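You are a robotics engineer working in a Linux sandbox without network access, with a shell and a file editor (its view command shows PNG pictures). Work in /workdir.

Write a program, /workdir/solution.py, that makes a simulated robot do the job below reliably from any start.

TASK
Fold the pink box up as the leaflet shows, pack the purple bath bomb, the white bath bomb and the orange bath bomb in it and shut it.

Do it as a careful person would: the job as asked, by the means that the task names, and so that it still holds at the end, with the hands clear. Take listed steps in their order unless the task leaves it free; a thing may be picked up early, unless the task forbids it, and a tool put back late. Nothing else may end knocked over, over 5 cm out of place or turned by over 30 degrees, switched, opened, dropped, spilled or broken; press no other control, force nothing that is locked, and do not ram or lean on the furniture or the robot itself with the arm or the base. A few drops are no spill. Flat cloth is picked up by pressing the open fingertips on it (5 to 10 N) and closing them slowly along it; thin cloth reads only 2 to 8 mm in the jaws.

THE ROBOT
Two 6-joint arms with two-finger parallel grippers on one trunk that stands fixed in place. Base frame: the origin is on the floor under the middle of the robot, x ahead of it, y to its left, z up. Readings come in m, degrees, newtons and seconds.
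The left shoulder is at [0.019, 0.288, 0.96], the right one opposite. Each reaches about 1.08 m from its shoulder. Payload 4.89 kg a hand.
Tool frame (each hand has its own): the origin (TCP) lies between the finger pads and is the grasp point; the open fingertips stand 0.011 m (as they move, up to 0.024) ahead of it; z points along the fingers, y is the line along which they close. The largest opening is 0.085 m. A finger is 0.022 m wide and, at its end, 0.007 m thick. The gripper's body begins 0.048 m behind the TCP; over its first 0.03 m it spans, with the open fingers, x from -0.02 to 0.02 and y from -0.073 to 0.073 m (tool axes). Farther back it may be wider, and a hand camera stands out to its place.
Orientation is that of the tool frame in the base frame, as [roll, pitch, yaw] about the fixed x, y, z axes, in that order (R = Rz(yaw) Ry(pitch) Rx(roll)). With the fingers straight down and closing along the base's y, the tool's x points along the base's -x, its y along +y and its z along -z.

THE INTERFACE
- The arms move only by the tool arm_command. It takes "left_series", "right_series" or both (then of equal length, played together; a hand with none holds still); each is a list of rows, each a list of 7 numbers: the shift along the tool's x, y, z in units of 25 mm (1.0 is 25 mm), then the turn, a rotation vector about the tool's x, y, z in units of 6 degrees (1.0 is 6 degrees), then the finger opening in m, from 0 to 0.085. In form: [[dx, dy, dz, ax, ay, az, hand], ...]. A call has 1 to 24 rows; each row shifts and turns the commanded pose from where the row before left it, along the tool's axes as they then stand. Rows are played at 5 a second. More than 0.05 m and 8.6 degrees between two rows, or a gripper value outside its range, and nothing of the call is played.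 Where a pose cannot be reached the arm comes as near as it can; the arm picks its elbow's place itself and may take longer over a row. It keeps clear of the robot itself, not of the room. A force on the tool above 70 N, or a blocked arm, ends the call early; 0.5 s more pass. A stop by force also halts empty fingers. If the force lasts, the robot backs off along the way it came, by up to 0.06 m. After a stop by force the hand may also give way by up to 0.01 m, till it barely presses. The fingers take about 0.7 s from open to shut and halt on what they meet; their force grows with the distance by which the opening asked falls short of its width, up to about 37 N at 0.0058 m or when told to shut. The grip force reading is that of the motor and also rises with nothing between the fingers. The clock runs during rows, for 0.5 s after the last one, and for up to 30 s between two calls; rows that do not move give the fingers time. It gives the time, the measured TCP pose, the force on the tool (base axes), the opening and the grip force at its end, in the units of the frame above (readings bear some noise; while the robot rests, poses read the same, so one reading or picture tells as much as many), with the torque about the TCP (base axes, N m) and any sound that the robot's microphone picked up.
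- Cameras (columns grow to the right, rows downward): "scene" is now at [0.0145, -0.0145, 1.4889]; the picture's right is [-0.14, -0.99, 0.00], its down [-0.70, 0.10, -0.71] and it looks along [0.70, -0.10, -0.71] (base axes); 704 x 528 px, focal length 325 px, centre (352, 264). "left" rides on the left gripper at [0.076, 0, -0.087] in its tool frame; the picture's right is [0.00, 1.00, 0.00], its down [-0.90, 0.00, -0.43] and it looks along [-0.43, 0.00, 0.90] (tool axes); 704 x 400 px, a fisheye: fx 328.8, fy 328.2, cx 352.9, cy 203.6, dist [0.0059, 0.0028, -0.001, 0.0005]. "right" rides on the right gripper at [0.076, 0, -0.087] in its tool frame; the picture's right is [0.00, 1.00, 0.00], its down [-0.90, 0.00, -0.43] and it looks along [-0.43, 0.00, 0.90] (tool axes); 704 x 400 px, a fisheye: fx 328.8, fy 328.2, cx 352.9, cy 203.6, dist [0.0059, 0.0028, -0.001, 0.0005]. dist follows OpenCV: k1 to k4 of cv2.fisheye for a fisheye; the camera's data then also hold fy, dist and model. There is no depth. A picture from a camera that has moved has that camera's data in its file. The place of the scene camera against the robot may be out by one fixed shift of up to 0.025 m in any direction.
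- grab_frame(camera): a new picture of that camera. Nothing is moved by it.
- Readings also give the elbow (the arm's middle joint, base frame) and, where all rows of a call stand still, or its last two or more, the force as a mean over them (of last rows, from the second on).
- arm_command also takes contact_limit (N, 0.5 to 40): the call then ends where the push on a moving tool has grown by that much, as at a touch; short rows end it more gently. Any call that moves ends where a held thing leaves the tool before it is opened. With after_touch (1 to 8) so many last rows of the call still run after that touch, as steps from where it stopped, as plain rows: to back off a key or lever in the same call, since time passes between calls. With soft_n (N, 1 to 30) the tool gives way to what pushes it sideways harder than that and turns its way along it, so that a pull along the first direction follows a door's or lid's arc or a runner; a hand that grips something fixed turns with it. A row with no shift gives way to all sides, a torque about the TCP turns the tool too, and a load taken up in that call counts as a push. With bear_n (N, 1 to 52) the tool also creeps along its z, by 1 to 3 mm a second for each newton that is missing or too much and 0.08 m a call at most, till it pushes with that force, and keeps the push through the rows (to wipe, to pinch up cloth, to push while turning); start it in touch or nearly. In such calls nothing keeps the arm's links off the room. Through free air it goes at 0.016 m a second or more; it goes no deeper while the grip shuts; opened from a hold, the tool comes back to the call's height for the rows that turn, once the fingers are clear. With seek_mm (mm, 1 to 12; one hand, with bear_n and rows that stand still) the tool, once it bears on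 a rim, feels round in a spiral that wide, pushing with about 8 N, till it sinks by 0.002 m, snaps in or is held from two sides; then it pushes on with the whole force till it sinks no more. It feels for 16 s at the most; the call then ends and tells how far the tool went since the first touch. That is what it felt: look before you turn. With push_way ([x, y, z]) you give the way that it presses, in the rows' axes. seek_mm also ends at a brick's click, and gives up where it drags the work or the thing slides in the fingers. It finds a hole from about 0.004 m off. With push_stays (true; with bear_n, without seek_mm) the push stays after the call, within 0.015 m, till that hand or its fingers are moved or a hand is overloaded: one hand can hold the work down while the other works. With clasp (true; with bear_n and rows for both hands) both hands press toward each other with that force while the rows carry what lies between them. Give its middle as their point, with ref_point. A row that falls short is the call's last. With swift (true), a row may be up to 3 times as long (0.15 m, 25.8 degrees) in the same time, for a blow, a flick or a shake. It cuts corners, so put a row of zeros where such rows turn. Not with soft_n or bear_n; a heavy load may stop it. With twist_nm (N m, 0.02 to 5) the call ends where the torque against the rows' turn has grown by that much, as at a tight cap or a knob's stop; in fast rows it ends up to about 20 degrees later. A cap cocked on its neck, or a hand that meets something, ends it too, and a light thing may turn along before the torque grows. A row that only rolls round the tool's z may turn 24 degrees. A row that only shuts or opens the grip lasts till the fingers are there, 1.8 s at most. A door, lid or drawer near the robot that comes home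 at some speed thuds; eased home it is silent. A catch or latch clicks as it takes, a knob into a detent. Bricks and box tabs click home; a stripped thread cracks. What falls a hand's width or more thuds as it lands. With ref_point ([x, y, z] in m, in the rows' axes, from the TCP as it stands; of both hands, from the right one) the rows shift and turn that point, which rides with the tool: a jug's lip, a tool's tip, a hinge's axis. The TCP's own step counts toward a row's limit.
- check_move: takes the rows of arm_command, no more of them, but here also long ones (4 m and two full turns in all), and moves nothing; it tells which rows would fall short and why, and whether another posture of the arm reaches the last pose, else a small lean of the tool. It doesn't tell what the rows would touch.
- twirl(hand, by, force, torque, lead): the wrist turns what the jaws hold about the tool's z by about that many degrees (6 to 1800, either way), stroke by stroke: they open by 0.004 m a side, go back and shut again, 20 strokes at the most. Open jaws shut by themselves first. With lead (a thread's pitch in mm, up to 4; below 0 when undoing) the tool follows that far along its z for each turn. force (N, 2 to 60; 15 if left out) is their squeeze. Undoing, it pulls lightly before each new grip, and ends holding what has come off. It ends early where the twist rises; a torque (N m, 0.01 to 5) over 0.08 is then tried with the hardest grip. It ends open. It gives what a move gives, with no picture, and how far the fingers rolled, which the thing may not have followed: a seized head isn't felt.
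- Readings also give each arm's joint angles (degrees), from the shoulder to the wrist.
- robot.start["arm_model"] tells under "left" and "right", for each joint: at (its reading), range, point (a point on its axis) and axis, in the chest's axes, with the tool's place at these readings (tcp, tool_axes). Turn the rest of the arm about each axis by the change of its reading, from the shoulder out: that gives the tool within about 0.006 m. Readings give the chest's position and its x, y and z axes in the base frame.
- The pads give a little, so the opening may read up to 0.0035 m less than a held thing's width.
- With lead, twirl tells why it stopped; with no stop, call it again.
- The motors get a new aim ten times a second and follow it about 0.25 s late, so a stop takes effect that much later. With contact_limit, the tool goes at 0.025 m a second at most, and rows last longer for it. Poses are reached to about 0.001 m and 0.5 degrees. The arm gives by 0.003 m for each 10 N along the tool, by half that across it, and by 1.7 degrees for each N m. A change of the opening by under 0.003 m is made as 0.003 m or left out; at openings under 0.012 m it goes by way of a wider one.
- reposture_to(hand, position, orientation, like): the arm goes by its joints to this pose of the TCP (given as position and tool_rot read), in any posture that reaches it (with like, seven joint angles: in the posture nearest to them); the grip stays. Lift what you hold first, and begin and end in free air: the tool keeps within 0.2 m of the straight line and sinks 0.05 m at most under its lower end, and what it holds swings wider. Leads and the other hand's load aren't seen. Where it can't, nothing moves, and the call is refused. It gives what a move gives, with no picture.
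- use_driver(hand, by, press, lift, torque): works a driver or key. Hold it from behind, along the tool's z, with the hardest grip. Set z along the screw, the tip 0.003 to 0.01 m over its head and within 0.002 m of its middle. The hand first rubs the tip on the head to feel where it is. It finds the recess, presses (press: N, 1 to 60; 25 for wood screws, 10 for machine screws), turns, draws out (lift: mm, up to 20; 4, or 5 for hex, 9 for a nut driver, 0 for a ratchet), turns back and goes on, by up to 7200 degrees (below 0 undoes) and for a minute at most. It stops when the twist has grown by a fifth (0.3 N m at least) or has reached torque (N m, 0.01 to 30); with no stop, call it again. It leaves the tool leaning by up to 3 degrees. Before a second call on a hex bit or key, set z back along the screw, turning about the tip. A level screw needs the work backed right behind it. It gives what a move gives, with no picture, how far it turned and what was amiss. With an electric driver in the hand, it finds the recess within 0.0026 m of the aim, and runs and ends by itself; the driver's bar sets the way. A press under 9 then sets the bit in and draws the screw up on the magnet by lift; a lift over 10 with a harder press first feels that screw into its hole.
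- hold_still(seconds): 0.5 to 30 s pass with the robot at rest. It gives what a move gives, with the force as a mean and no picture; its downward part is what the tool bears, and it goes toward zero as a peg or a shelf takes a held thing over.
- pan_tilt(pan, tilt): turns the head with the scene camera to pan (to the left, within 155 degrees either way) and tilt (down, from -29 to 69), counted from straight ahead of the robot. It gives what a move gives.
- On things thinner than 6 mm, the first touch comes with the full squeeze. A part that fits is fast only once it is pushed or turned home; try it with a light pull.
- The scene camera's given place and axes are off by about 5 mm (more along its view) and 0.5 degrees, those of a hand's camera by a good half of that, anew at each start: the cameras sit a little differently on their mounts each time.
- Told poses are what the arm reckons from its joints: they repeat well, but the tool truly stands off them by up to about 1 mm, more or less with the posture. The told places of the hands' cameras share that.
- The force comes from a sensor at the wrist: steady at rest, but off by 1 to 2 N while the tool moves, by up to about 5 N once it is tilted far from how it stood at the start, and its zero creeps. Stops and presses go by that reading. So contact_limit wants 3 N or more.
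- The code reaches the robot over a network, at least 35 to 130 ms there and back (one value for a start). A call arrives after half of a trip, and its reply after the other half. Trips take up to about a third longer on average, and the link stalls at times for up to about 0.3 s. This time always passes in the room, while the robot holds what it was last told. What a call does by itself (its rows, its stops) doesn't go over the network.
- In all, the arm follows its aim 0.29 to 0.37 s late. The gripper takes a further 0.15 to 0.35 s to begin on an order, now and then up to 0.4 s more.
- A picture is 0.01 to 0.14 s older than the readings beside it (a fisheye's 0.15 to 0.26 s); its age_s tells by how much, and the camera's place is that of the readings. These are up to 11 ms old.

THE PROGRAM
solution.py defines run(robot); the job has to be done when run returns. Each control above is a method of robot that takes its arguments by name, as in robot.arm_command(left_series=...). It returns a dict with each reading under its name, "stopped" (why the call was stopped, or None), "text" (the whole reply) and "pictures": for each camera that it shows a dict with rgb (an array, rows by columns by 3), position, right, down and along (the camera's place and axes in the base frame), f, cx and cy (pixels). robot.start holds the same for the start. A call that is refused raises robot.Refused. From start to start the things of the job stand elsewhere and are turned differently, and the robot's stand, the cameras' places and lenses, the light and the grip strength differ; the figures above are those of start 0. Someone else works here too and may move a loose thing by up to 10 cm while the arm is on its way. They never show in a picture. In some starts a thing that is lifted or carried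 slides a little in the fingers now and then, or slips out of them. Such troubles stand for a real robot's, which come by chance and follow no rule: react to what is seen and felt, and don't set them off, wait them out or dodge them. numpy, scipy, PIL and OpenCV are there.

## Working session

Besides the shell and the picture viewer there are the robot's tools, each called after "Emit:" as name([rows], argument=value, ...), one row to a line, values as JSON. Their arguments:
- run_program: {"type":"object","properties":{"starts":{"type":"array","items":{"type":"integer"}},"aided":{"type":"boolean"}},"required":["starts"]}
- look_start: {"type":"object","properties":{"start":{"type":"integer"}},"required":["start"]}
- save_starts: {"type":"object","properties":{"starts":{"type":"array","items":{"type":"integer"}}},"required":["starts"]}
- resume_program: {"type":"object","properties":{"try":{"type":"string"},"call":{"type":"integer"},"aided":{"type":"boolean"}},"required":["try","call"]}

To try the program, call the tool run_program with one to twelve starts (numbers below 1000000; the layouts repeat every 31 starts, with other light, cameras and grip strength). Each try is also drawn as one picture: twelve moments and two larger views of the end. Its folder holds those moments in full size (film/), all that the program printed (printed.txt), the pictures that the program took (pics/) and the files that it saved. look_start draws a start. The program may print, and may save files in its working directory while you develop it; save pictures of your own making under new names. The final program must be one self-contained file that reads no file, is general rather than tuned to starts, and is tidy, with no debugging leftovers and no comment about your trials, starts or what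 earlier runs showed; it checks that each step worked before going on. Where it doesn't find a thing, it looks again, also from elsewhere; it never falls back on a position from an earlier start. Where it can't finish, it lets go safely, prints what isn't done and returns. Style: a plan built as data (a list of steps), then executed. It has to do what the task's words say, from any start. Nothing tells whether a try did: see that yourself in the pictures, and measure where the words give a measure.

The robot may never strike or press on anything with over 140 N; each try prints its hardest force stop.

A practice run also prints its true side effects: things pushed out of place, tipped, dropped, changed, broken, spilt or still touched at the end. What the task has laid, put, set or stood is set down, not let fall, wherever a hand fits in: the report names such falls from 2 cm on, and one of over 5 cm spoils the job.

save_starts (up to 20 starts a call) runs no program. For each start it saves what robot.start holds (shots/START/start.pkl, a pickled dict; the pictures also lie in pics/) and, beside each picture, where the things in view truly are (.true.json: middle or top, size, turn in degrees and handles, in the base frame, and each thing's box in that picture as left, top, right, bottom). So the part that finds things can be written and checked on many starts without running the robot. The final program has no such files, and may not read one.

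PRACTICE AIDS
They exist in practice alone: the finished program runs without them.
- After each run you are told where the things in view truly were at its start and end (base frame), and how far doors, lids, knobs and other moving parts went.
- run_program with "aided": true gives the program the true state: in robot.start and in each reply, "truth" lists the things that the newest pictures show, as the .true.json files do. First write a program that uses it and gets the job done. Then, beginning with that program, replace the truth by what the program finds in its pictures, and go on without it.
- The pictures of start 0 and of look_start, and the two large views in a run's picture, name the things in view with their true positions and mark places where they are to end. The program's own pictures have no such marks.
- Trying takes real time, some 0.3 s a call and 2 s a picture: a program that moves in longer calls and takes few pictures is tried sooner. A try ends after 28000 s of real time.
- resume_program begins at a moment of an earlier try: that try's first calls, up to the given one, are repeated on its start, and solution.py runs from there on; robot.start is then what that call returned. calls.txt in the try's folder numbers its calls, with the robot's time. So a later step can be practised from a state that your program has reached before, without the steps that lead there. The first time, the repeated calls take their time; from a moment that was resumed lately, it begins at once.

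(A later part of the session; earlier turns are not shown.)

```bash
cd /workdir && cat src/c_picture.py
```

```text
# ------------------------------------------------------------------------------------ pictures

def arm_spheres(model, reading, hand):
    """Rows of (x, y, z, radius) that together cover an arm down to its gripper."""
    turn, shift, joints = np.eye(3), np.array(reading["chest position"], float), []
    for at, now, axis, point in zip(model["at"], reading[hand + "_joint angles"], model["axis"], model["point"]):
        joints.append(shift + turn @ point)
        step = rot(axis, now - at)
        shift, turn = shift + turn @ (point - step @ point), turn @ step
    along = unit(shift + turn @ model["tcp"] - joints[6])
    links = [(joints[1], joints[3] + joints[1] - joints[0], 0.075), (joints[3], joints[4], 0.06),
             (joints[4], joints[5], 0.062), (joints[5], joints[6] - along * 0.1, 0.055),
             (joints[6] - along * 0.11, joints[6] + along * 0.02, 0.052)]
    return np.array([(*(a + share * (b - a)), radius) for a, b, radius in links for share in np.linspace(0, 1, 12)])


def disk(size):
    return cv2.getStructuringElement(cv2.MORPH_ELLIPSE, (size, size))


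def opened(mask, size):
    return cv2.morphologyEx(mask.astype(np.uint8), cv2.MORPH_OPEN, disk(size)) > 0


def grown(mask, size):
    return cv2.dilate(mask.astype(np.uint8), disk(size)) > 0


def largest(mask):
    labels, count = ndimage.label(mask)
    return labels == 1 + np.argmax(np.bincount(labels.ravel())[1:]) if count else mask


class Picture:
    """One frame of a camera. `offset` is how the camera truly sits against its told place: a shift and a turn."""

    def __init__(self, camera, data, offset, spheres):
        self.camera, self.data, self.offset = camera, data, offset
        self.size = data["rgb"].shape[1::-1]
        self.middle = np.array([data["cx"], data["cy"]]) - 0.5
        self.focal = np.array([data["f"], data.get("fy", data["f"])])
        self.tilts = np.linspace(0, np.radians(110 if "dist" in data else 75), 800)
        self.radii = np.tan(self.tilts)
        if "dist" in data:
            self.radii = self.tilts * np.polyval([*data["dist"][::-1], 1], self.tilts ** 2)
        self.open_view = self.clear_of(spheres)
        self.read_colours()

    def pose(self, offset=None):
        offset = self.offset if offset is None else offset
        axes = np.column_stack([self.data[key] for key in ("right", "down", "along")])
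        return self.data["position"] + axes @ offset[:3], axes @ rot(offset[3:], 1)

    def project(self, points, offset=None):
        place, axes = self.pose(offset)
        seen = (points - place) @ axes
        aside = np.hypot(seen[..., 0], seen[..., 1]) + 1e-9
        radius = np.interp(np.arctan2(aside, seen[..., 2]), self.tilts, self.radii)
        return self.middle + self.focal * seen[..., :2] * (radius / aside)[..., None]

    def rays(self, pixels):
        flat = (pixels - self.middle) / self.focal
        radius = np.linalg.norm(flat, axis=-1, keepdims=True) + 1e-9
        tilt = np.interp(radius, self.radii, self.tilts)
        return np.concatenate([flat / radius * np.sin(tilt), np.cos(tilt)], -1) @ self.pose()[1].T

    def on_level(self, pixels, height):
        """Where the rays of these pixels meet the level plane at this height."""
        place, rays = self.pose()[0], self.rays(pixels)
        return place + rays * ((height - place[2]) / np.minimum(rays[..., 2:], -0.05))

    def sample(self, image, points):
        """The image's values where a grid of points shows in it; 0 outside it."""
        pixels = self.project(points).astype(np.float32)
        return cv2.remap(image.astype(np.float32), pixels[..., 0], pixels[..., 1], cv2.INTER_LINEAR)

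    def clear_of(self, spheres):
        """The pixels that none of these spheres hides."""
        width, height = self.size
        rays = self.rays(np.mgrid[:height:4, :width:4][::-1].transpose(1, 2, 0) + 1.5)
        to_sphere = spheres[:, :3] - self.pose()[0]
        graze = np.sqrt(np.maximum((to_sphere ** 2).sum(1) - spheres[:, 3] ** 2, 0))
        hidden = (rays @ to_sphere.T > np.where(graze > 0, graze, np.inf)).any(-1)
        return cv2.resize(hidden.astype(np.uint8), self.size, interpolation=cv2.INTER_NEAREST) == 0

    def without(self, spheres):
        """The same picture, less what these spheres hide."""
        rest = copy(self)
        if len(spheres):
            rest.open_view = self.open_view & self.clear_of(np.array(spheres))
        return rest

    def read_colours(self):
        """Balances the picture on the grey of the table and tells how pink each pixel is, from 0 to 1."""
        rgb = cv2.GaussianBlur(self.data["rgb"].astype(np.float32), (0, 0), 0.6) + 3
        red, blue = (np.log(rgb[..., k] / rgb[..., 1]) for k in (0, 2))
        lit = (rgb.max(-1) > 45) & (rgb.max(-1) < 245) & self.open_view
        bins = np.arange(-0.8, 0.81, 0.02)
        counts = ndimage.gaussian_filter(np.histogram2d(red[lit], blue[lit], [bins, bins])[0], 1.5)
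        hues = bins[:-1] + 0.01
        likely = np.exp(-(hues[:, None] ** 2 + hues ** 2) / 0.06)
        with_card = np.roll(counts, (-19, -2), (0, 1)) + 0.01 * counts.max()
        grey_red, grey_blue = hues[list(np.unravel_index(np.argmax(counts * with_card * likely), counts.shape))]
        table = lit & (np.hypot(red - grey_red, blue - grey_blue) < 0.07)
        card = largest(opened(lit & (np.hypot(red - grey_red - 0.38, blue - grey_blue) < 0.12), 5))
        beside = table & grown(card, 41)
        table = beside if beside.sum() > 1000 else table
        self.rgb = rgb / (np.median(rgb[table], 0) if table.any() else 120)
        self.red, self.blue = (np.log(self.rgb[..., k] / self.rgb[..., 1]) for k in (0, 2))
        self.light = self.rgb.mean(-1)
        excess = self.rgb[..., 0] - self.rgb[..., 1:].max(-1)
        card = opened((self.red > 0.2) & (np.abs(self.blue) < 0.45 * self.red) & (excess > 0.07), 3)
        full = cv2.dilate(cv2.GaussianBlur(excess, (0, 0), 0.8) * card, disk(7))
        self.pink = np.clip((excess / np.maximum(full, 0.05) - 0.15) / 0.7, 0, 1) * (full > 0)
        black = opened((self.light < 0.36) & (excess < 0.07) & (self.blue < 0.3), 5)
        self.open_view &= ~grown(~opened(~black, 21), 9)


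# ----------------------------------------------------------------------------- seeing the box

def rim(panel):
    """A panel's outline in short pieces, and which of these are cut edges."""
    corners = panel.outline.copy()
    corners[[0, -1]] -= panel.out[:2] * 0.001 * bool(panel.parent)
    pieces = [np.linspace(a, b, 1 + int(np.linalg.norm(b - a) / 0.012), endpoint=False)
              for a, b in zip(corners, np.roll(corners, -1, 0))]
    points = np.vstack(pieces)
    middles = (points + np.roll(points, -1, 0)) / 2
    cut = np.ones(len(points), bool)
    for other in PANELS.values():
        if other.parent and (other is panel or PANELS[other.parent] is panel):
            ends = other.outline[[0, -1]]
            cut &= ~((middles > ends.min(0) - 0.0012) & (middles < ends.max(0) + 0.0012)).all(1)
    return np.column_stack([points, 0 * points[:, 0]]), cut


RIMS = {name: rim(panel) for name, panel in PANELS.items()}
SLOTS = np.array([[(sx * x, y, CARD) for x, y in ((0.027, -0.0775), (0.063, -0.0775), (0.063, -0.082), (0.027, -0.082))]
                  for sx in (-1, 1)])


def cut_edges(poses, eye):
    """The pieces of cut edge that can be seen from `eye`, as quadrangles."""
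    quads, owners = [], []
    for name, (axes, origin) in poses.items():
        points, cut = RIMS[name]
        start, end = points[cut], np.roll(points, -1, 0)[cut]
        outward = np.cross(end - start, Z) * np.sign(np.cross(points, np.roll(points, -1, 0))[:, 2].sum())
        facing = (outward * ((eye - origin) @ axes - start)).sum(1) > 0
        quad = np.stack([start, end, end + Z * CARD, start + Z * CARD], 1)[facing] @ axes.T + origin
        quads.append(quad[quad[:, :, 2].mean(1) > 0.006])
        owners += [name] * len(quads[-1])
    quads, owners = np.concatenate(quads), np.array(owners, str)
    shown = np.ones(len(quads), bool)
    for name, (axes, origin) in poses.items():
        start, end = (quads.mean(1) - origin) @ axes - Z * CARD / 2, (eye - origin) @ axes - Z * CARD / 2
        share = start[:, 2:] / (start[:, 2:] - end[2])
        through = (start + share * (end - start))[:, :2]
        outline = PANELS[name].outline
        inside = ((through > outline.min(0)) & (through < outline.max(0))).all(1)
        shown &= ~(inside & (share[:, 0] > 0) & (share[:, 0] < 1) & (owners != name))
    return quads[shown]


def frame_of(state):
    return Frame(*(state[key] for key in PLACE))


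PLACE = ("x", "y", "z", "yaw")


def mount(camera):
    """The keys of a camera's offset in a state."""
    return [(camera, index) for index in range(6)]


def draw_box(picture, state, level):
    """The pinkness that the picture should show in this state, `level` times smaller."""
    box, poses = frame_of(state), panel_poses(state)
    offset = np.array([state[key] for key in mount(picture.camera)])
    eye = box.local(picture.pose(offset)[0])
    size = np.array(picture.size) // level
    canvas = np.zeros(2 * size[::-1], np.uint8)

    def paint(polygons, value):
        pixels = (picture.project(box.point(polygons), offset) + 0.5) * 2 / level - 0.5
        cv2.fillPoly(canvas, np.round(pixels * 16).astype(np.int32), value, shift=4)

    for name, (axes, origin) in poses.items():
        face = Z * CARD * (((eye - origin) @ axes)[2] > CARD / 2)
        paint(((RIMS[name][0] + face) @ axes.T + origin)[None], 255)
    if level <= 2:
        edges = cut_edges(poses, eye)
        if state["front wall"] < 10 and state["near side"] < 10:
            edges = np.concatenate([edges, SLOTS])
        if len(edges):
            paint(edges, 0)
    return cv2.resize(canvas, tuple(size), interpolation=cv2.INTER_AREA).astype(np.float32) / 255


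def shrunk(image, level):
    return cv2.resize(image.astype(np.float32), None, fx=1 / level, fy=1 / level, interpolation=cv2.INTER_AREA)


def mismatch(picture, state, level):
    """What is drawn less what is seen, where the view is open."""
    difference = draw_box(picture, state, level) - shrunk(picture.pink, level)
    return cv2.GaussianBlur(difference * shrunk(picture.open_view, level), (0, 0), 1.0)


def misfit(picture, state):
    """The share of the drawn box that the picture plainly contradicts; 1 if little of it is in view."""
    drawn = (draw_box(picture, state, 2) > 0.5) & (shrunk(picture.open_view, 2) > 0.5)
    wrong = opened(np.abs(mismatch(picture, state, 2)) > 0.55, 3) & grown(drawn, 15)
    return wrong.sum() / drawn.sum() if drawn.sum() > 300 else 1.0


def fit(pictures, state, spreads, levels, prior=None):
    """The state that best explains the pictures. `spreads` names what may change, and about how far."""
    state, keys, spread = dict(state), list(spreads), np.array(list(spreads.values()))
    prior = np.array([(prior or state)[key] for key in keys])
    for level in levels:
        normal = np.diag(spread ** -2.0)
        pull = normal @ (prior - [state[key] for key in keys])
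        for picture in pictures:
            pixel = level * np.linalg.norm(picture.pose()[0] - frame_of(state).origin) / picture.focal[0]
            error = mismatch(picture, state, level)
            slopes = np.zeros((len(keys) + 1, *error.shape), np.float32)
            for index, key in enumerate(keys):
                if isinstance(key, str) or key[0] == picture.camera:
                    lever = 0.05 if key in PANELS else 0.2 if key == "yaw" else pixel * picture.focal[0] / level
                    turns = key in PANELS or key == "yaw" or key in mount(picture.camera)[3:]
                    step = 0.7 * (np.degrees(pixel / lever) if turns else pixel)
                    ahead, behind = (mismatch(picture, {**state, key: state[key] + s}, level) for s in (step, -step))
                    slopes[index] = (ahead - behind) / (2 * step)
            drawn = cv2.GaussianBlur(draw_box(picture, state, level), (0, 0), 1.0)
            slopes[-1] = np.hypot(*np.gradient(drawn)) * shrunk(picture.open_view, level)
            trust = 0.5 / (1 + cv2.blur(error ** 2, (5, 5)) / (0.03 * level)) ** 2
            used = np.abs(slopes).max(0) > 0
            rows = slopes[:, used].astype(float)
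            both, push = rows * trust[used] @ rows.T, -rows * trust[used] @ error[used]
            thickness = both[:-1, -1] / (both[-1, -1] + 1.0)   # edges may look a little fat or thin
            normal += both[:-1, :-1] - np.outer(thickness, both[-1, :-1])
            pull += push[:-1] - thickness * push[-1]
        for key, change in zip(keys, np.linalg.solve(normal, pull)):
            state[key] += change
    return state


def best_angle(picture, state, name, angles):
    """The one of these angles of a panel that explains the picture best."""
    return float(min(angles, key=lambda angle: (mismatch(picture, {**state, name: angle}, 2) ** 2).sum()))


def find_blank(picture, state):
    """The state of a flat blank that the picture shows whole, from the size and the axis of its pink patch."""
    patch = largest(~opened(~opened(picture.pink > 0.5, 3), 3))
    if patch.sum() < 1000:
        return None
    outline = max(cv2.findContours(patch.astype(np.uint8), cv2.RETR_EXTERNAL, cv2.CHAIN_APPROX_NONE)[0], key=len)
    eye = picture.pose()[0]
    seen = cv2.moments((picture.on_level(outline[:, 0].astype(float), eye[2] - 1) - eye)[:, :2].astype(np.float32))
    drop = np.sqrt(sum(cv2.contourArea(panel.outline.astype(np.float32)) for panel in PANELS.values()) / seen["m00"])
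    middle = eye + drop * np.array([seen["m10"] / seen["m00"], seen["m01"] / seen["m00"], -1])
    axis = np.degrees(np.arctan2(2 * seen["mu11"], seen["mu20"] - seen["mu02"])) / 2
    found = []
    for toward_lid in (axis, axis + 180):
        guess = dict(zip(PLACE, (*middle - 0.066 * heading(toward_lid), wrap(toward_lid - 90))))
        found.append(fit([picture], {**state, **guess}, dict(x=0.1, y=0.1, z=0.1, yaw=20), (4, 4, 2, 2, 2, 1, 1)))
    best = min(found, key=lambda guess: misfit(picture, guess))
    return best if misfit(picture, best) < 0.04 else None


# ---------------------------------------------------------------------- seeing the bath bombs

BOMB_HEIGHT, WHITE_RADIUS = 0.0215, 0.0245
Bomb = namedtuple("Bomb", "middle outline whole")


def level_grid(middle, span, cell):
    steps = np.arange(-span, span, cell)
    return middle + steps[:, None, None] * X + steps[None, :, None] * Y


def coloured(picture, colour):
    if colour == "purple":
        return (picture.blue > 0.17) & (picture.red > 0.04) & (picture.blue > picture.red) & (picture.light > 0.3)
    return (picture.blue < -0.25) & (picture.red > 0.2) & (picture.light > 0.3)


def see_bomb(picture, colour, near, span, allowed=None):
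    """The bath bomb that stands within `span` of the point `near`, on that point's level; None if none shows."""
    cell = 0.001 if span < 0.2 else 0.002
    grid = level_grid(near, span, cell)
    top = grid + Z * BOMB_HEIGHT
    known = picture.sample(picture.open_view, top) > 0.99
    allowed = known if allowed is None else known & allowed(grid)
    if colour == "white":
        pale = cv2.GaussianBlur(np.log(picture.sample(picture.rgb.min(-1), top) + 0.1), (0, 0), 0.0015 / cell)
        rises = []
        for angle in range(0, 360, 15):
            inner, outer = (np.roll(pale, -np.round(heading(angle)[:2] * radius / cell).astype(int), (0, 1))
                            for radius in (WHITE_RADIUS - 0.004, WHITE_RADIUS + 0.005))
            rises.append(np.clip(inner - outer, -0.1, 0.25))
        tinted = np.hypot(*(cv2.blur(picture.sample(hue, top), (int(0.03 / cell),) * 2)
                            for hue in (picture.red - 0.04, picture.blue + 0.05))) > 0.14
        score = np.sort(rises, 0)[2:18].mean(0) * (allowed & ~tinted)
        if score.max() < 0.06:
            return None
        patch = np.linalg.norm(grid - grid.reshape(-1, 3)[np.argmax(score)], axis=-1) < WHITE_RADIUS
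    else:
        shows = coloured(picture, colour)
        patch = ndimage.binary_fill_holes(np.minimum(picture.sample(shows, top), picture.sample(shows, grid)) > 0.5)
        patch = largest(opened(patch & allowed, 3))
        if patch.sum() * cell ** 2 < 0.0005:
            return None
    outline = max(cv2.findContours(patch.astype(np.uint8), cv2.RETR_EXTERNAL, cv2.CHAIN_APPROX_NONE)[0], key=len)
    whole = known[grown(patch, 5)].all() and not (patch[[0, -1]].any() or patch[:, [0, -1]].any())
    return Bomb(grid[patch].mean(0), grid[outline[:, 0, 1], outline[:, 0, 0]], whole)


# --------------------------------------------------------------------------- seeing the table

class Table:
    """The table's top round the blank: its front edge, its two ends and the large things that stand on it."""

    CELL = 0.004

    def __init__(self, picture, box):
        things = largest(picture.pink > 0.3) | coloured(picture, "purple") | coloured(picture, "orange")
        shown = picture.open_view & ~grown(opened(things, 3), 7)

        def slopes(frame, inward, along):
            """The slopes of the colours across and along a grid in this frame, and where they are known."""
            grid = frame.point(np.arange(*inward, self.CELL)[:, None, None] * X
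                               + np.arange(*along, self.CELL)[None, :, None] * Y)
            known = ~grown(picture.sample(shown, grid) < 0.99, 5)
            return *np.gradient(np.log(picture.sample(picture.rgb, grid) + 0.05), axis=(0, 1)), known, grid

        def front(angle):
            """How much of a straight edge there is at each step from the blank toward the robot."""
            across, _, known, _ = slopes(Frame(*box.origin, angle + 180), (0.02, 0.38), (-0.42, 0.42))
            steps = np.minimum(np.linalg.norm(across, axis=-1), 0.06) * known
            return steps.sum(1) / np.maximum(known.sum(1), 70)

        angle = max(np.arange(-80, 81, 2.0), key=lambda angle: front(angle).max())
        angle = max(angle + np.arange(-2, 2.1, 0.25), key=lambda angle: (np.diff(front(angle)) ** 2).sum())
        depth = 0.02 + np.argmax(front(angle) > 0.55 * front(angle).max()) * self.CELL
        self.frame = Frame(*box.origin - depth * heading(angle), angle)
        self.ends = []
        for sign in (-1, 1):
            across, along, known, _ = (part[:, ::sign] for part in
                                       slopes(self.frame, (-0.024, 0.26), sorted((0.25 * sign, 0.95 * sign))))
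            steps = np.linalg.norm(cv2.blur(along, (1, 5)), axis=-1)
            line = (np.minimum(steps - cv2.erode(steps, np.ones((1, 7))), 0.04) / 0.04 * known)[10:].mean(0)
            edge = np.minimum(np.linalg.norm(cv2.blur(across, (3, 1))[:8], axis=-1) / 0.07, 1).mean(0) * known[:8].all(0)
            stops = np.convolve(edge, np.repeat([-1, 0, 1], [20, 3, 20]) / 20, "same")
            score = (line + stops)[20:-20]
            self.ends.append(sign * (0.25 + self.CELL * (20 + np.argmax(score > 0.7 * score.max()))))
        across, along, known, grid = slopes(self.frame, (0.0, 0.7), (-0.9, 0.9))
        busy = (np.hypot(across, along).max(-1) > 0.07) & known & (self.inside(grid) > 0.02)
        labels, _ = ndimage.label(opened(~opened(~busy, 7), 3))
        large = (labels > 0) & (np.bincount(labels.ravel())[labels] * self.CELL ** 2 > 0.008)
        large[-1] = True
        self.room_map = ndimage.distance_transform_edt(~large) * self.CELL

    def inside(self, points):
        """How far these points lie inside the edges."""
        local = self.frame.local(points)
        return np.minimum(local[..., 0], np.minimum(local[..., 1] - self.ends[0], self.ends[1] - local[..., 1]))

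    def room(self, points):
        """How far these points lie from the large things."""
        cells = np.round((self.frame.local(points)[..., :2] + (0, 0.9)) / self.CELL).astype(int)
        cells = np.clip(cells, 0, np.array(self.room_map.shape) - 1)
        return self.room_map[cells[..., 0], cells[..., 1]]

    def holds(self, points):
        """Whether a loose thing could stand at these points."""
        return (self.inside(points) > 0) & (self.room(points) > 0.01)
```

```bash
cd /workdir && cat src/d_strokes.py src/e_places.py
```

```text
# ------------------------------------------------------- strokes: ways given in the box frame

CLEAR = 0.09                        # a height that clears the walls and the bath bombs


def leaning(angle, tool):
    """The tool with its body leant toward the front of the box (below 0: toward the lid)."""
    return rot(X, angle) @ tool


def on_corner(point, tool, toward):
    """The way that puts the lower edge of the shut fingertips that faces `toward` at this point."""
    corners = tip_corners(tool)
    along = np.cross(Z, toward)
    lowest = corners[corners[:, 2] < corners[:, 2].min() + 1e-4].mean(0)
    return point - toward * (corners @ toward).max() - Z * lowest[2] - along * (lowest @ along), tool, 0.0


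def resting(point, tool):
    """The way in which the shut fingertips just rest on this point's height."""
    return np.asarray(point, float) - Z * tip_corners(tool)[:, 2].min(), tool, 0.0


Hold = namedtuple("Hold", "hand way force view")   # view: the y that the other hand looks at meanwhile
HOLD_FLOOR = Hold("right", resting((0, 0, CARD), leaning(40, DOWN)), 45, 0.09)
HOLD_INNER_WALL = Hold("right", resting((0, -0.176, CARD), leaning(35, DOWN)), 40, 0.0)
HOLD_TRAY = Hold("left", resting((0, 0.02, CARD), leaning(-35, DOWN)), 45, -0.11)
HOLD_LID = Hold("right", resting((0, 0.19, CARD), leaning(30, DOWN)), 45, 0.3)
HOLD_WALL = Hold("right", (np.array([0, -0.0936, 0.052]), leaning(15, ACROSS["right"]), 0.0), 30, 0.16)


class Crease(namedtuple("Crease", "hand hold hinge out length tool push lift shorten")):
    """A panel that lies flat is prised up by the friction of a fingertip pushed on its free edge."""

    def at(self, out, up):
        return on_corner(np.array([*self.hinge, up]) + self.out * out, self.tool, -self.out)

    def prise(self, radius, depth):
        angles = np.arange(5, self.lift + 1, 5)
        radii = radius - self.shorten * np.minimum(angles / 20, 1)
        return [self.at(r * cosd(a), r * sind(a) - depth) for a, r in zip(angles, radii)]

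    def back_off(self):
        radius, angle = self.length + 0.008, self.lift - 10
        return [self.at(radius * cosd(angle), radius * sind(angle)), self.at(radius, radius * sind(angle) - 0.01)]

    def behind(self, angle):
        """The fingertip on the outer face of the panel while that stands at this angle."""
        radius = self.length - 0.009
        lift = np.interp(angle, [60, 100], [0, CARD / 2])
        return self.at(radius * cosd(angle) + lift * sind(angle), 0.001 + radius * sind(angle) - lift * cosd(angle))

    def bend(self, peak):
        return [self.at(self.length + 0.006, 0.008)] + [self.behind(a) for a in [*np.arange(15, peak, 7.5), peak]]

    def unbend(self, peak):
        last, out = (90, 0.025) if peak > 125 else (40, 0.05)
        ways = [self.behind(angle) for angle in np.linspace(peak, last, 6)[1:]]
        return ways + [self.at(out, self.length - 0.005), self.at(out + 0.005, CLEAR)]

    def key_ways(self):
        return [self.at(self.length + 0.008, up) for up in (0.0, CLEAR)] + [self.behind(150)]


SIDE_TOOL, WING_TOOL = leaning(-18, ACROSS["left"]), leaning(-15, ACROSS["left"])
CREASES = {
    "near side": Crease("left", HOLD_FLOOR, (-0.0815, 0.02), -X, 0.0512, SIDE_TOOL, 15, 70, 0.002),
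    "far side": Crease("left", HOLD_FLOOR, (0.0815, 0.02), X, 0.0512, SIDE_TOOL, 15, 70, 0.002),
    "inner wall": Crease("right", HOLD_TRAY, (0, -0.1374), -Y, 0.054, DOWN, 12, 60, 0.005),
    "near wing": Crease("left", HOLD_LID, (-0.077, 0.235), -X, 0.042, WING_TOOL, 12, 70, 0.002),
    "far wing": Crease("left", HOLD_LID, (0.077, 0.235), X, 0.042, WING_TOOL, 12, 70, 0.002),
    "flap": Crease("left", HOLD_LID, (0, 0.3008), Y, 0.042, DOWN, 12, 70, 0.002),
    "lid": Crease("left", HOLD_WALL, (0, 0.1377), Y, 0.1645, ACROSS["left"], 10, 40, 0.001),
}


def ear_stroke(name, gap):
    """One finger sweeps the ear round the corner; then the jaws pinch it toward its side, down to `gap`."""
    sx, sy = (1 if "far" in name else -1), (1 if "back" in name else -1)
    tool = rot(Y, -6 - 6 * sx) @ WING_TOOL

    def finger(x, beyond, z, opening):
        return np.array([sx * (x + opening / 2), sy * (0.083 + beyond), z]), tool, opening

    def sweep(angle):
        x = 0.0925 + 0.0015 * cosd(angle) - 0.042 * sind(angle)
        beyond = 0.011 + 0.042 * cosd(angle) + 0.0015 * sind(angle)
        return finger(x, beyond, 0.019, float(np.interp(angle, [-45, 45], [0.012, 0.06])))

    def pinch(opening):
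        return finger(0.084 - opening, -0.02, 0.022, opening)

    hover = [finger(0.14, 0.035, CLEAR, 0.012)]
    round_ = [finger(0.14, 0.035, 0.019, 0.012)] + [sweep(angle) for angle in range(-45, 91, 15)]
    round_ += [finger(0.052, 0.003, 0.019, opening) for opening in (0.045, 0.045, 0.034, 0.034, 0.034)]
    round_ += [finger(0.052, -0.02, 0.022, 0.034)]
    squeeze = [pinch(opening) for opening in np.linspace(0.030, gap, 4)] + [pinch(gap)] * 20
    leave = [pinch(opening) for opening in np.linspace(gap, 0.034, 4)]
    leave += [finger(0.05, 0, 0.022, 0.034), finger(0.05, 0.025, 0.027, 0.034), finger(0.055, 0.035, CLEAR, 0.034)]
    return hover, round_, squeeze, leave


def front_finger(y, z, lean, edge=1):
    """The right hand's shut fingertips with their rear edge (below 0: their front edge) at y, z."""
    back = edge * FINGER_HALF_WIDTH
    return np.array([0, y - back * cosd(lean), z - back * sind(lean)]), leaning(lean, ACROSS["right"]), 0.0


def front_stroke():
    """From under the prised inner wall: raise the front wall, then tip the inner wall over into the box."""
    under = [front_finger(-0.205, 0.06, 20), front_finger(-0.195, 0.01, 20), front_finger(-0.177, 0.01, 20)]
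    up = [front_finger(-0.0865 - radius * cosd(angle), radius * sind(angle), 20) for angle, radius in
          ((15, 0.086), (30, 0.083), (45, 0.083), (60, 0.084), (75, 0.085), (90, 0.085), (100, 0.085))]
    over = [front_finger(-0.083 - 0.037 * cosd(angle) - CARD / 2 * sind(angle),
                         WALL_TOP + 0.037 * sind(angle) - CARD / 2 * cosd(angle),
                         float(np.interp(angle, [135, 165, 180], [20, 10, 0])), np.sign(180 - angle))
            for angle in range(135, 241, 15)]
    return under, up + over + [front_finger(-0.07, 0.023, 0, -1)]


def on_lid(wall, lid, along, lean, slant=0.0, gap=0.0):
    """The left hand with one fingertip on the lid's outer face, 31 mm in from the near edge.

    wall and lid are the angles of the back wall and the lid, and `along` counts from the lid's hinge.
    The other fingertip lies `gap` away, round the near edge by `slant`.
    """
    up = np.array([0, cosd(wall + lid), sind(wall + lid)])
    normal = np.cross(up, X)
    hinge = np.array([0, 0.0866 + 0.0511 * cosd(wall), CARD / 2 + 0.0511 * sind(wall)])
    touch = hinge + up * along + normal * CARD / 2 - X * 0.0474
    closing, inward = X * cosd(slant) + normal * sind(slant), X * sind(slant) - normal * cosd(slant)
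    pointing, across = inward * cosd(lean) - up * sind(lean), up * cosd(lean) + inward * sind(lean)
    tool = np.column_stack([np.cross(closing, pointing), closing, pointing])
    return touch - closing * gap / 2 - across * FINGER_HALF_WIDTH, tool, gap


def on_wing(wall, lid, along, lean, wing):
    """As on_lid, with the other fingertip holding the near wing at this angle."""
    across = 0.0296 + 0.033 * cosd(wing) + CARD / 2 * sind(wing)
    down = CARD / 2 + 0.033 * sind(wing) - CARD / 2 * cosd(wing)
    return on_lid(wall, lid, along, lean, np.degrees(np.arctan2(down, across)), float(np.hypot(across, down)))


def lid_stroke():
    """From under the prised lid: raise it, hold the near wing in and lead both wings into the box."""
    tool = leaning(-25, ACROSS["left"])
    under = [(np.array([-0.0474, y, z]), tool, 0.0) for y, z in ((0.325, 0.04), (0.325, 0.0085), (0.29, 0.0085))]
    up = [on_lid(wall, lid, along, 135 - wall - lid) for wall, lid, along in
          ((5, 12, 0.125), (15, 16, 0.118), (30, 20, 0.12), (45, 25, 0.123), (60, 30, 0.126), (72, 33, 0.13),
           (76, 33, 0.13))]
    up += [on_lid(76, 33, 0.13, 26, gap=gap) for gap in (0.01, 0.02, 0.03, 0.04, 0.05, 0.06, 0.063, 0.063, 0.063)]
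    tuck = [on_wing(*pose) for pose in
            ((76, 33, 0.13, 26, 40), (76, 33, 0.13, 26, 55), (77, 33, 0.13, 25, 70), (78, 33, 0.131, 24, 85),
             (79, 33, 0.132, 23, 100), (80, 33, 0.132, 22, 108)) for _ in range(2)]
    enter = [on_wing(*pose, 108) for pose in ((84, 34, 0.134, 17), (86, 42, 0.135, 7), (88, 50, 0.135, 0),
                                              (88, 62, 0.135, 0))]
    free = [on_wing(88, 62, 0.135, 0, wing) for wing in (85, 85, 60, 60)]
    free += [on_lid(88, 64, 0.135, 0, -8, gap) for gap in (0.06, 0.055, 0.04, 0.03, 0.02, 0.01, 0.0, 0.0)]
    return under, up, tuck, enter, free + [on_lid(88, 73, 0.135, 0)]


# --------------------------------------------------------------- where the box has to stand

Stage = namedtuple("Stage", "ways rests")   # the ways of each hand; the points that need the table under them
FLOOR_CORNERS = [(sx * 0.0815, sy * 0.0865, 0) for sx in (-1, 1) for sy in (-1, 1)]
EARS = [f"{where} {end} ear" for end in ("back", "front") for where in ("far", "near")]


def stage(creases=(), holds=(), left=(), right=(), rests=()):
    ways = {"left": list(left), "right": list(right)}
    for name in creases:
        ways[CREASES[name].hand] += CREASES[name].key_ways()
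    holds = [*holds, *(CREASES[name].hold for name in creases)]
    for hold in holds:
        ways[hold.hand] += [hold.way, (hold.way[0] + Z * CLEAR, *hold.way[1:])]
    return Stage(ways, np.array([*FLOOR_CORNERS, *rests, *(hold.way[0] for hold in holds)]))


def stages():
    ear_ways = [way for name in EARS for part in ear_stroke(name, 0.02)[:2] for way in part[::2]]
    packing = [(np.array([x, y, z]), DOWN, 0.05) for x, y in ((0.04, -0.01), (0, 0.052)) for z in (0.005, 0.07)]
    lid_ways = [way for part in lid_stroke() for way in part[::3]]
    return {
        "tray": stage(("near side", "far side", "inner wall"), [HOLD_INNER_WALL], ear_ways,
                      [way for part in front_stroke() for way in part[::2]], [(-0.05, -0.2, 0)]),
        "wings": stage(("near wing", "far wing", "flap"), rests=[(-0.06, 0.31, 0), (-0.06, 0.14, 0)]),
        "pack": stage(right=packing),
        "lid": stage(("lid",), left=lid_ways, rests=[(-0.05, 0.33, 0)]),
    }


def outline_points(angles):
    """The outline of the box as seen from above, in the box frame."""
    points = np.vstack([RIMS[name][0][::2] @ axes.T + origin for name, (axes, origin) in panel_poses(angles).items()])
    hull = cv2.convexHull(points[:, :2].astype(np.float32))[:, 0]
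    return np.column_stack([hull, 0 * hull[:, 0]])


def margins(work, table, origins, yaw):
    """The least that is to spare for this work, in reach, table and room, with the box at these origins."""
    turn, spare = rot(Z, yaw), []
    for hand, ways in work.ways.items():
        if ways:
            tips, tools, gaps = (np.array(part) for part in zip(*ways))
            tips = origins[:, None] + tips @ turn.T
            reach, roll = wrist_state(hand, tips, turn @ tools, gaps)
            spare += [reach.min(1) - 0.012, (168 - np.abs(roll).max(1)) / 500, table.room(tips).min(1) - 0.09]
    spare.append(table.inside(origins[:, None] + work.rests @ turn.T).min(1) - 0.008)
    return np.min(spare, 0)


def crowding(work, angles, origins, yaw, points):
    """How deep these points, taken as bath bombs, lie in the way of the box or of the fingers that work on it."""
    low = [tip for ways in work.ways.values() for tip, _, _ in ways if tip[2] < 0.035]
    local = (points[None] - origins[:, None]) @ rot(Z, yaw)
    outline = outline_points(angles)
    beside = np.maximum(outline.min(0) - local, local - outline.max(0))[..., :2].max(-1)
    fingers = np.linalg.norm((local[:, :, None] - low)[..., :2], axis=-1).min(-1)
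    return np.maximum(np.maximum(0.05 - beside, 0.07 - fingers), 0)


def best_place(works, table, box, angles, bombs):
    """The place for the box that suits the first of these works best, and those after it if it can."""
    best, best_score = box, -np.inf
    origins = level_grid(box.origin, 0.25, 0.01).reshape(-1, 3)
    origins = origins[(table.inside(origins) > 0.08) & (table.frame.local(origins)[:, 0] < 0.24)]
    points = np.array([bomb.middle for bomb in bombs]).reshape(-1, 3)
    for yaw in table.frame.yaw + np.arange(-20, 31, 5):
        score = np.minimum(margins(works[0], table, origins, yaw), 0.02)
        for later in works[1:]:
            score += 0.2 * np.clip(margins(later, table, origins, yaw), -0.01, 0.015)
        score -= 0.15 * crowding(works[0], angles, origins, yaw, points).sum(1)
        score -= 0.005 * np.linalg.norm(origins - box.origin, axis=1) + 0.0001 * abs(yaw - 0.8 * table.frame.yaw)
        if score.max() > best_score:
            best, best_score = Frame(*origins[np.argmax(score)], yaw), score.max()
    return best


def gaze(hand, target, azimuth, distance, gap=0.0):
    """A way from which the hand's camera sees the target, leant toward the shoulder as far as the reach needs."""
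    out = bearing(target - SHOULDER[hand])
    for lean in range(0, 55, 5):
        tool = rot(heading(out + 90), -lean) @ rot(Z, azimuth) @ DOWN
        camera = target - distance * tool @ (-sind(13), 0, cosd(13))
        way = camera + tool @ (-0.076, 0, 0.087 + finger_reach(gap)), tool, gap
        if wrist_state(hand, *way)[0] > 0.025:
            break
    return way


# ------------------------------------------------------------------- gripping the bath bombs

GRIP_HEIGHT, JAW_PLAY = 0.004, 0.011
Grip = namedtuple("Grip", "middle azimuth lean width")   # azimuth: where the tool points when it leans


def grip_way(grip, gap):
    tool = rot(Z, grip.azimuth) @ rot(Y, -grip.lean) @ DOWN
    tip = grip.middle + heading(grip.azimuth) * 0.012 * sind(grip.lean)
    tip = tip + Z * (GRIP_HEIGHT + FINGER_HALF_WIDTH * abs(sind(grip.lean)))
    return tip + tool[:, 2] * (finger_reach(gap) - finger_reach(grip.width)), tool, gap


def gripper_points(way):
    """Points that outline the lower parts of the gripper."""
    tip, tool, gap = way
    rings = [(0.011, gap / 2, 0), (0.011, gap / 2 + 0.007, 0), (0.011, gap / 2 + 0.0125, 0.006),
             (0.011, gap / 2 + 0.0125, 0.02), (0.019, gap / 2 + 0.0125, 0.038), (0.015, gap / 2 + 0.022, 0.042),
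             (0.015, gap / 2 + 0.031, 0.042), (0.019, 0.073, 0.07), (0.019, 0.055, 0.07)]
    points = [(i * x, j * y, -back) for x, y, back in rings for i in (-1, 0, 1) for j in (-1, 1)]
    points += [(x, y, -0.1) for x in (-0.056, 0.062, 0.08, 0.098) for y in (-0.025, 0, 0.025)]
    return tip + np.array(points) @ tool.T


class Relief:
    """How high the box and the bath bombs stand, with a margin round them."""

    CELL, SPAN = 0.001, 0.7

    def __init__(self, state, bombs, margin):
        box = frame_of(state)
        self.corner = box.origin - self.SPAN * (X + Y)
        shapes = [box.point((RIMS[name][0] + Z * CARD / 2) @ axes.T + origin)
                  for name, (axes, origin) in panel_poses(state).items()]
        shapes += [bomb.outline + Z * BOMB_HEIGHT for bomb in bombs]
        self.heights = np.full((int(2 * self.SPAN / self.CELL),) * 2, box.origin[2], np.float32)
        for shape in sorted(shapes, key=lambda shape: shape[:, 2].max()):
            polygon, height = [self.cells(shape)[:, ::-1].copy()], float(shape[:, 2].max())
            cv2.fillPoly(self.heights, polygon, height)
            cv2.polylines(self.heights, polygon, True, height, max(1, int(2 * margin / self.CELL)))

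    def cells(self, points):
        cells = np.round((points - self.corner)[..., :2] / self.CELL).astype(np.int32)
        return np.clip(cells, 0, len(self.heights) - 1)

    def at(self, points):
        cells = self.cells(points)
        return self.heights[cells[..., 0], cells[..., 1]]

    def clears(self, points):
        return (points[..., 2] > self.at(points)).all(-1)


def level_grips(bomb):
    """The ways to close the jaws across a bath bomb, each with how far its faces slant against the pads."""
    for azimuth in range(-90, 90, 10):
        along, closing = heading(azimuth), heading(azimuth + 90)
        u, v = (bomb.outline - bomb.middle) @ along, (bomb.outline - bomb.middle) @ closing
        for aside in (0.0, -0.005, 0.005):
            bands = [v[np.abs(u - aside - shift) < 0.004] for shift in (-0.007, 0, 0.007)]
            if all(len(band) for band in bands):
                high, low = np.array([(band.max(), band.min()) for band in bands]).T
                slant = np.degrees(np.arctan(max(abs(high[2] - high[0]), abs(low[2] - low[0])) / 0.014))
                middle = bomb.middle + along * aside + closing * (high.max() + low.min()) / 2
                yield Grip(middle, azimuth, 0, high.max() - low.min()), slant + 600 * abs(aside)


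def workable(way, table, relief):
    reach, roll = wrist_state("right", way[0] + Z * np.array([[0], [0.03]]), *way[1:])
    points = gripper_points(way)
    return reach.min() > 0.012 and abs(roll).max() < 166 and table.room(points).min() > 0.02 and relief.clears(points)


def choose_grip(bomb, table, relief, leans, most_slant):
    """The steadiest grip on this bath bomb that the right hand can reach without touching anything else."""
    out, choices = bearing(bomb.middle - SHOULDER["right"]), []
    for grip, slant in level_grips(bomb):
        if slant <= most_slant and grip.width < OPEN - JAW_PLAY:
            for lean in leans:
                for azimuth in (grip.azimuth, grip.azimuth + 180):
                    cost = slant + 700 * grip.width + 0.4 * abs(lean) + 0.03 * abs(wrap(azimuth - out))
                    choices.append((cost, grip._replace(azimuth=azimuth, lean=lean)))
    for _, grip in sorted(choices, key=lambda choice: choice[0]):
        if workable(grip_way(grip, grip.width + JAW_PLAY), table, relief):
            return grip
    return None


def carried(bomb, grip, goal):
    """The bath bomb as it stands once the hand has taken it from one grip to the other."""
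    turn = rot(Z, goal.azimuth - grip.azimuth)
    return Bomb(*(goal.middle + (points - grip.middle) @ turn.T for points in bomb[:2]), True)


def choose_goal(bomb, grip, goals, table, relief):
    """The first of these grips at which the bath bomb can be set down and let go."""
    for goal in goals:
        if relief.clears(carried(bomb, grip, goal).outline + Z * 0.002):
            if workable(grip_way(goal, grip.width + 0.007), table, relief):
                return goal
    return None


def in_tray(box, points, slack=0.0):
    """Whether these points lie on the floor of the box, out of the way of the lid's wings and flap."""
    local = box.local(points)
    return bool((np.abs(local[..., :2] - (0, 0.005)) < 0.073 + slack).all())
```

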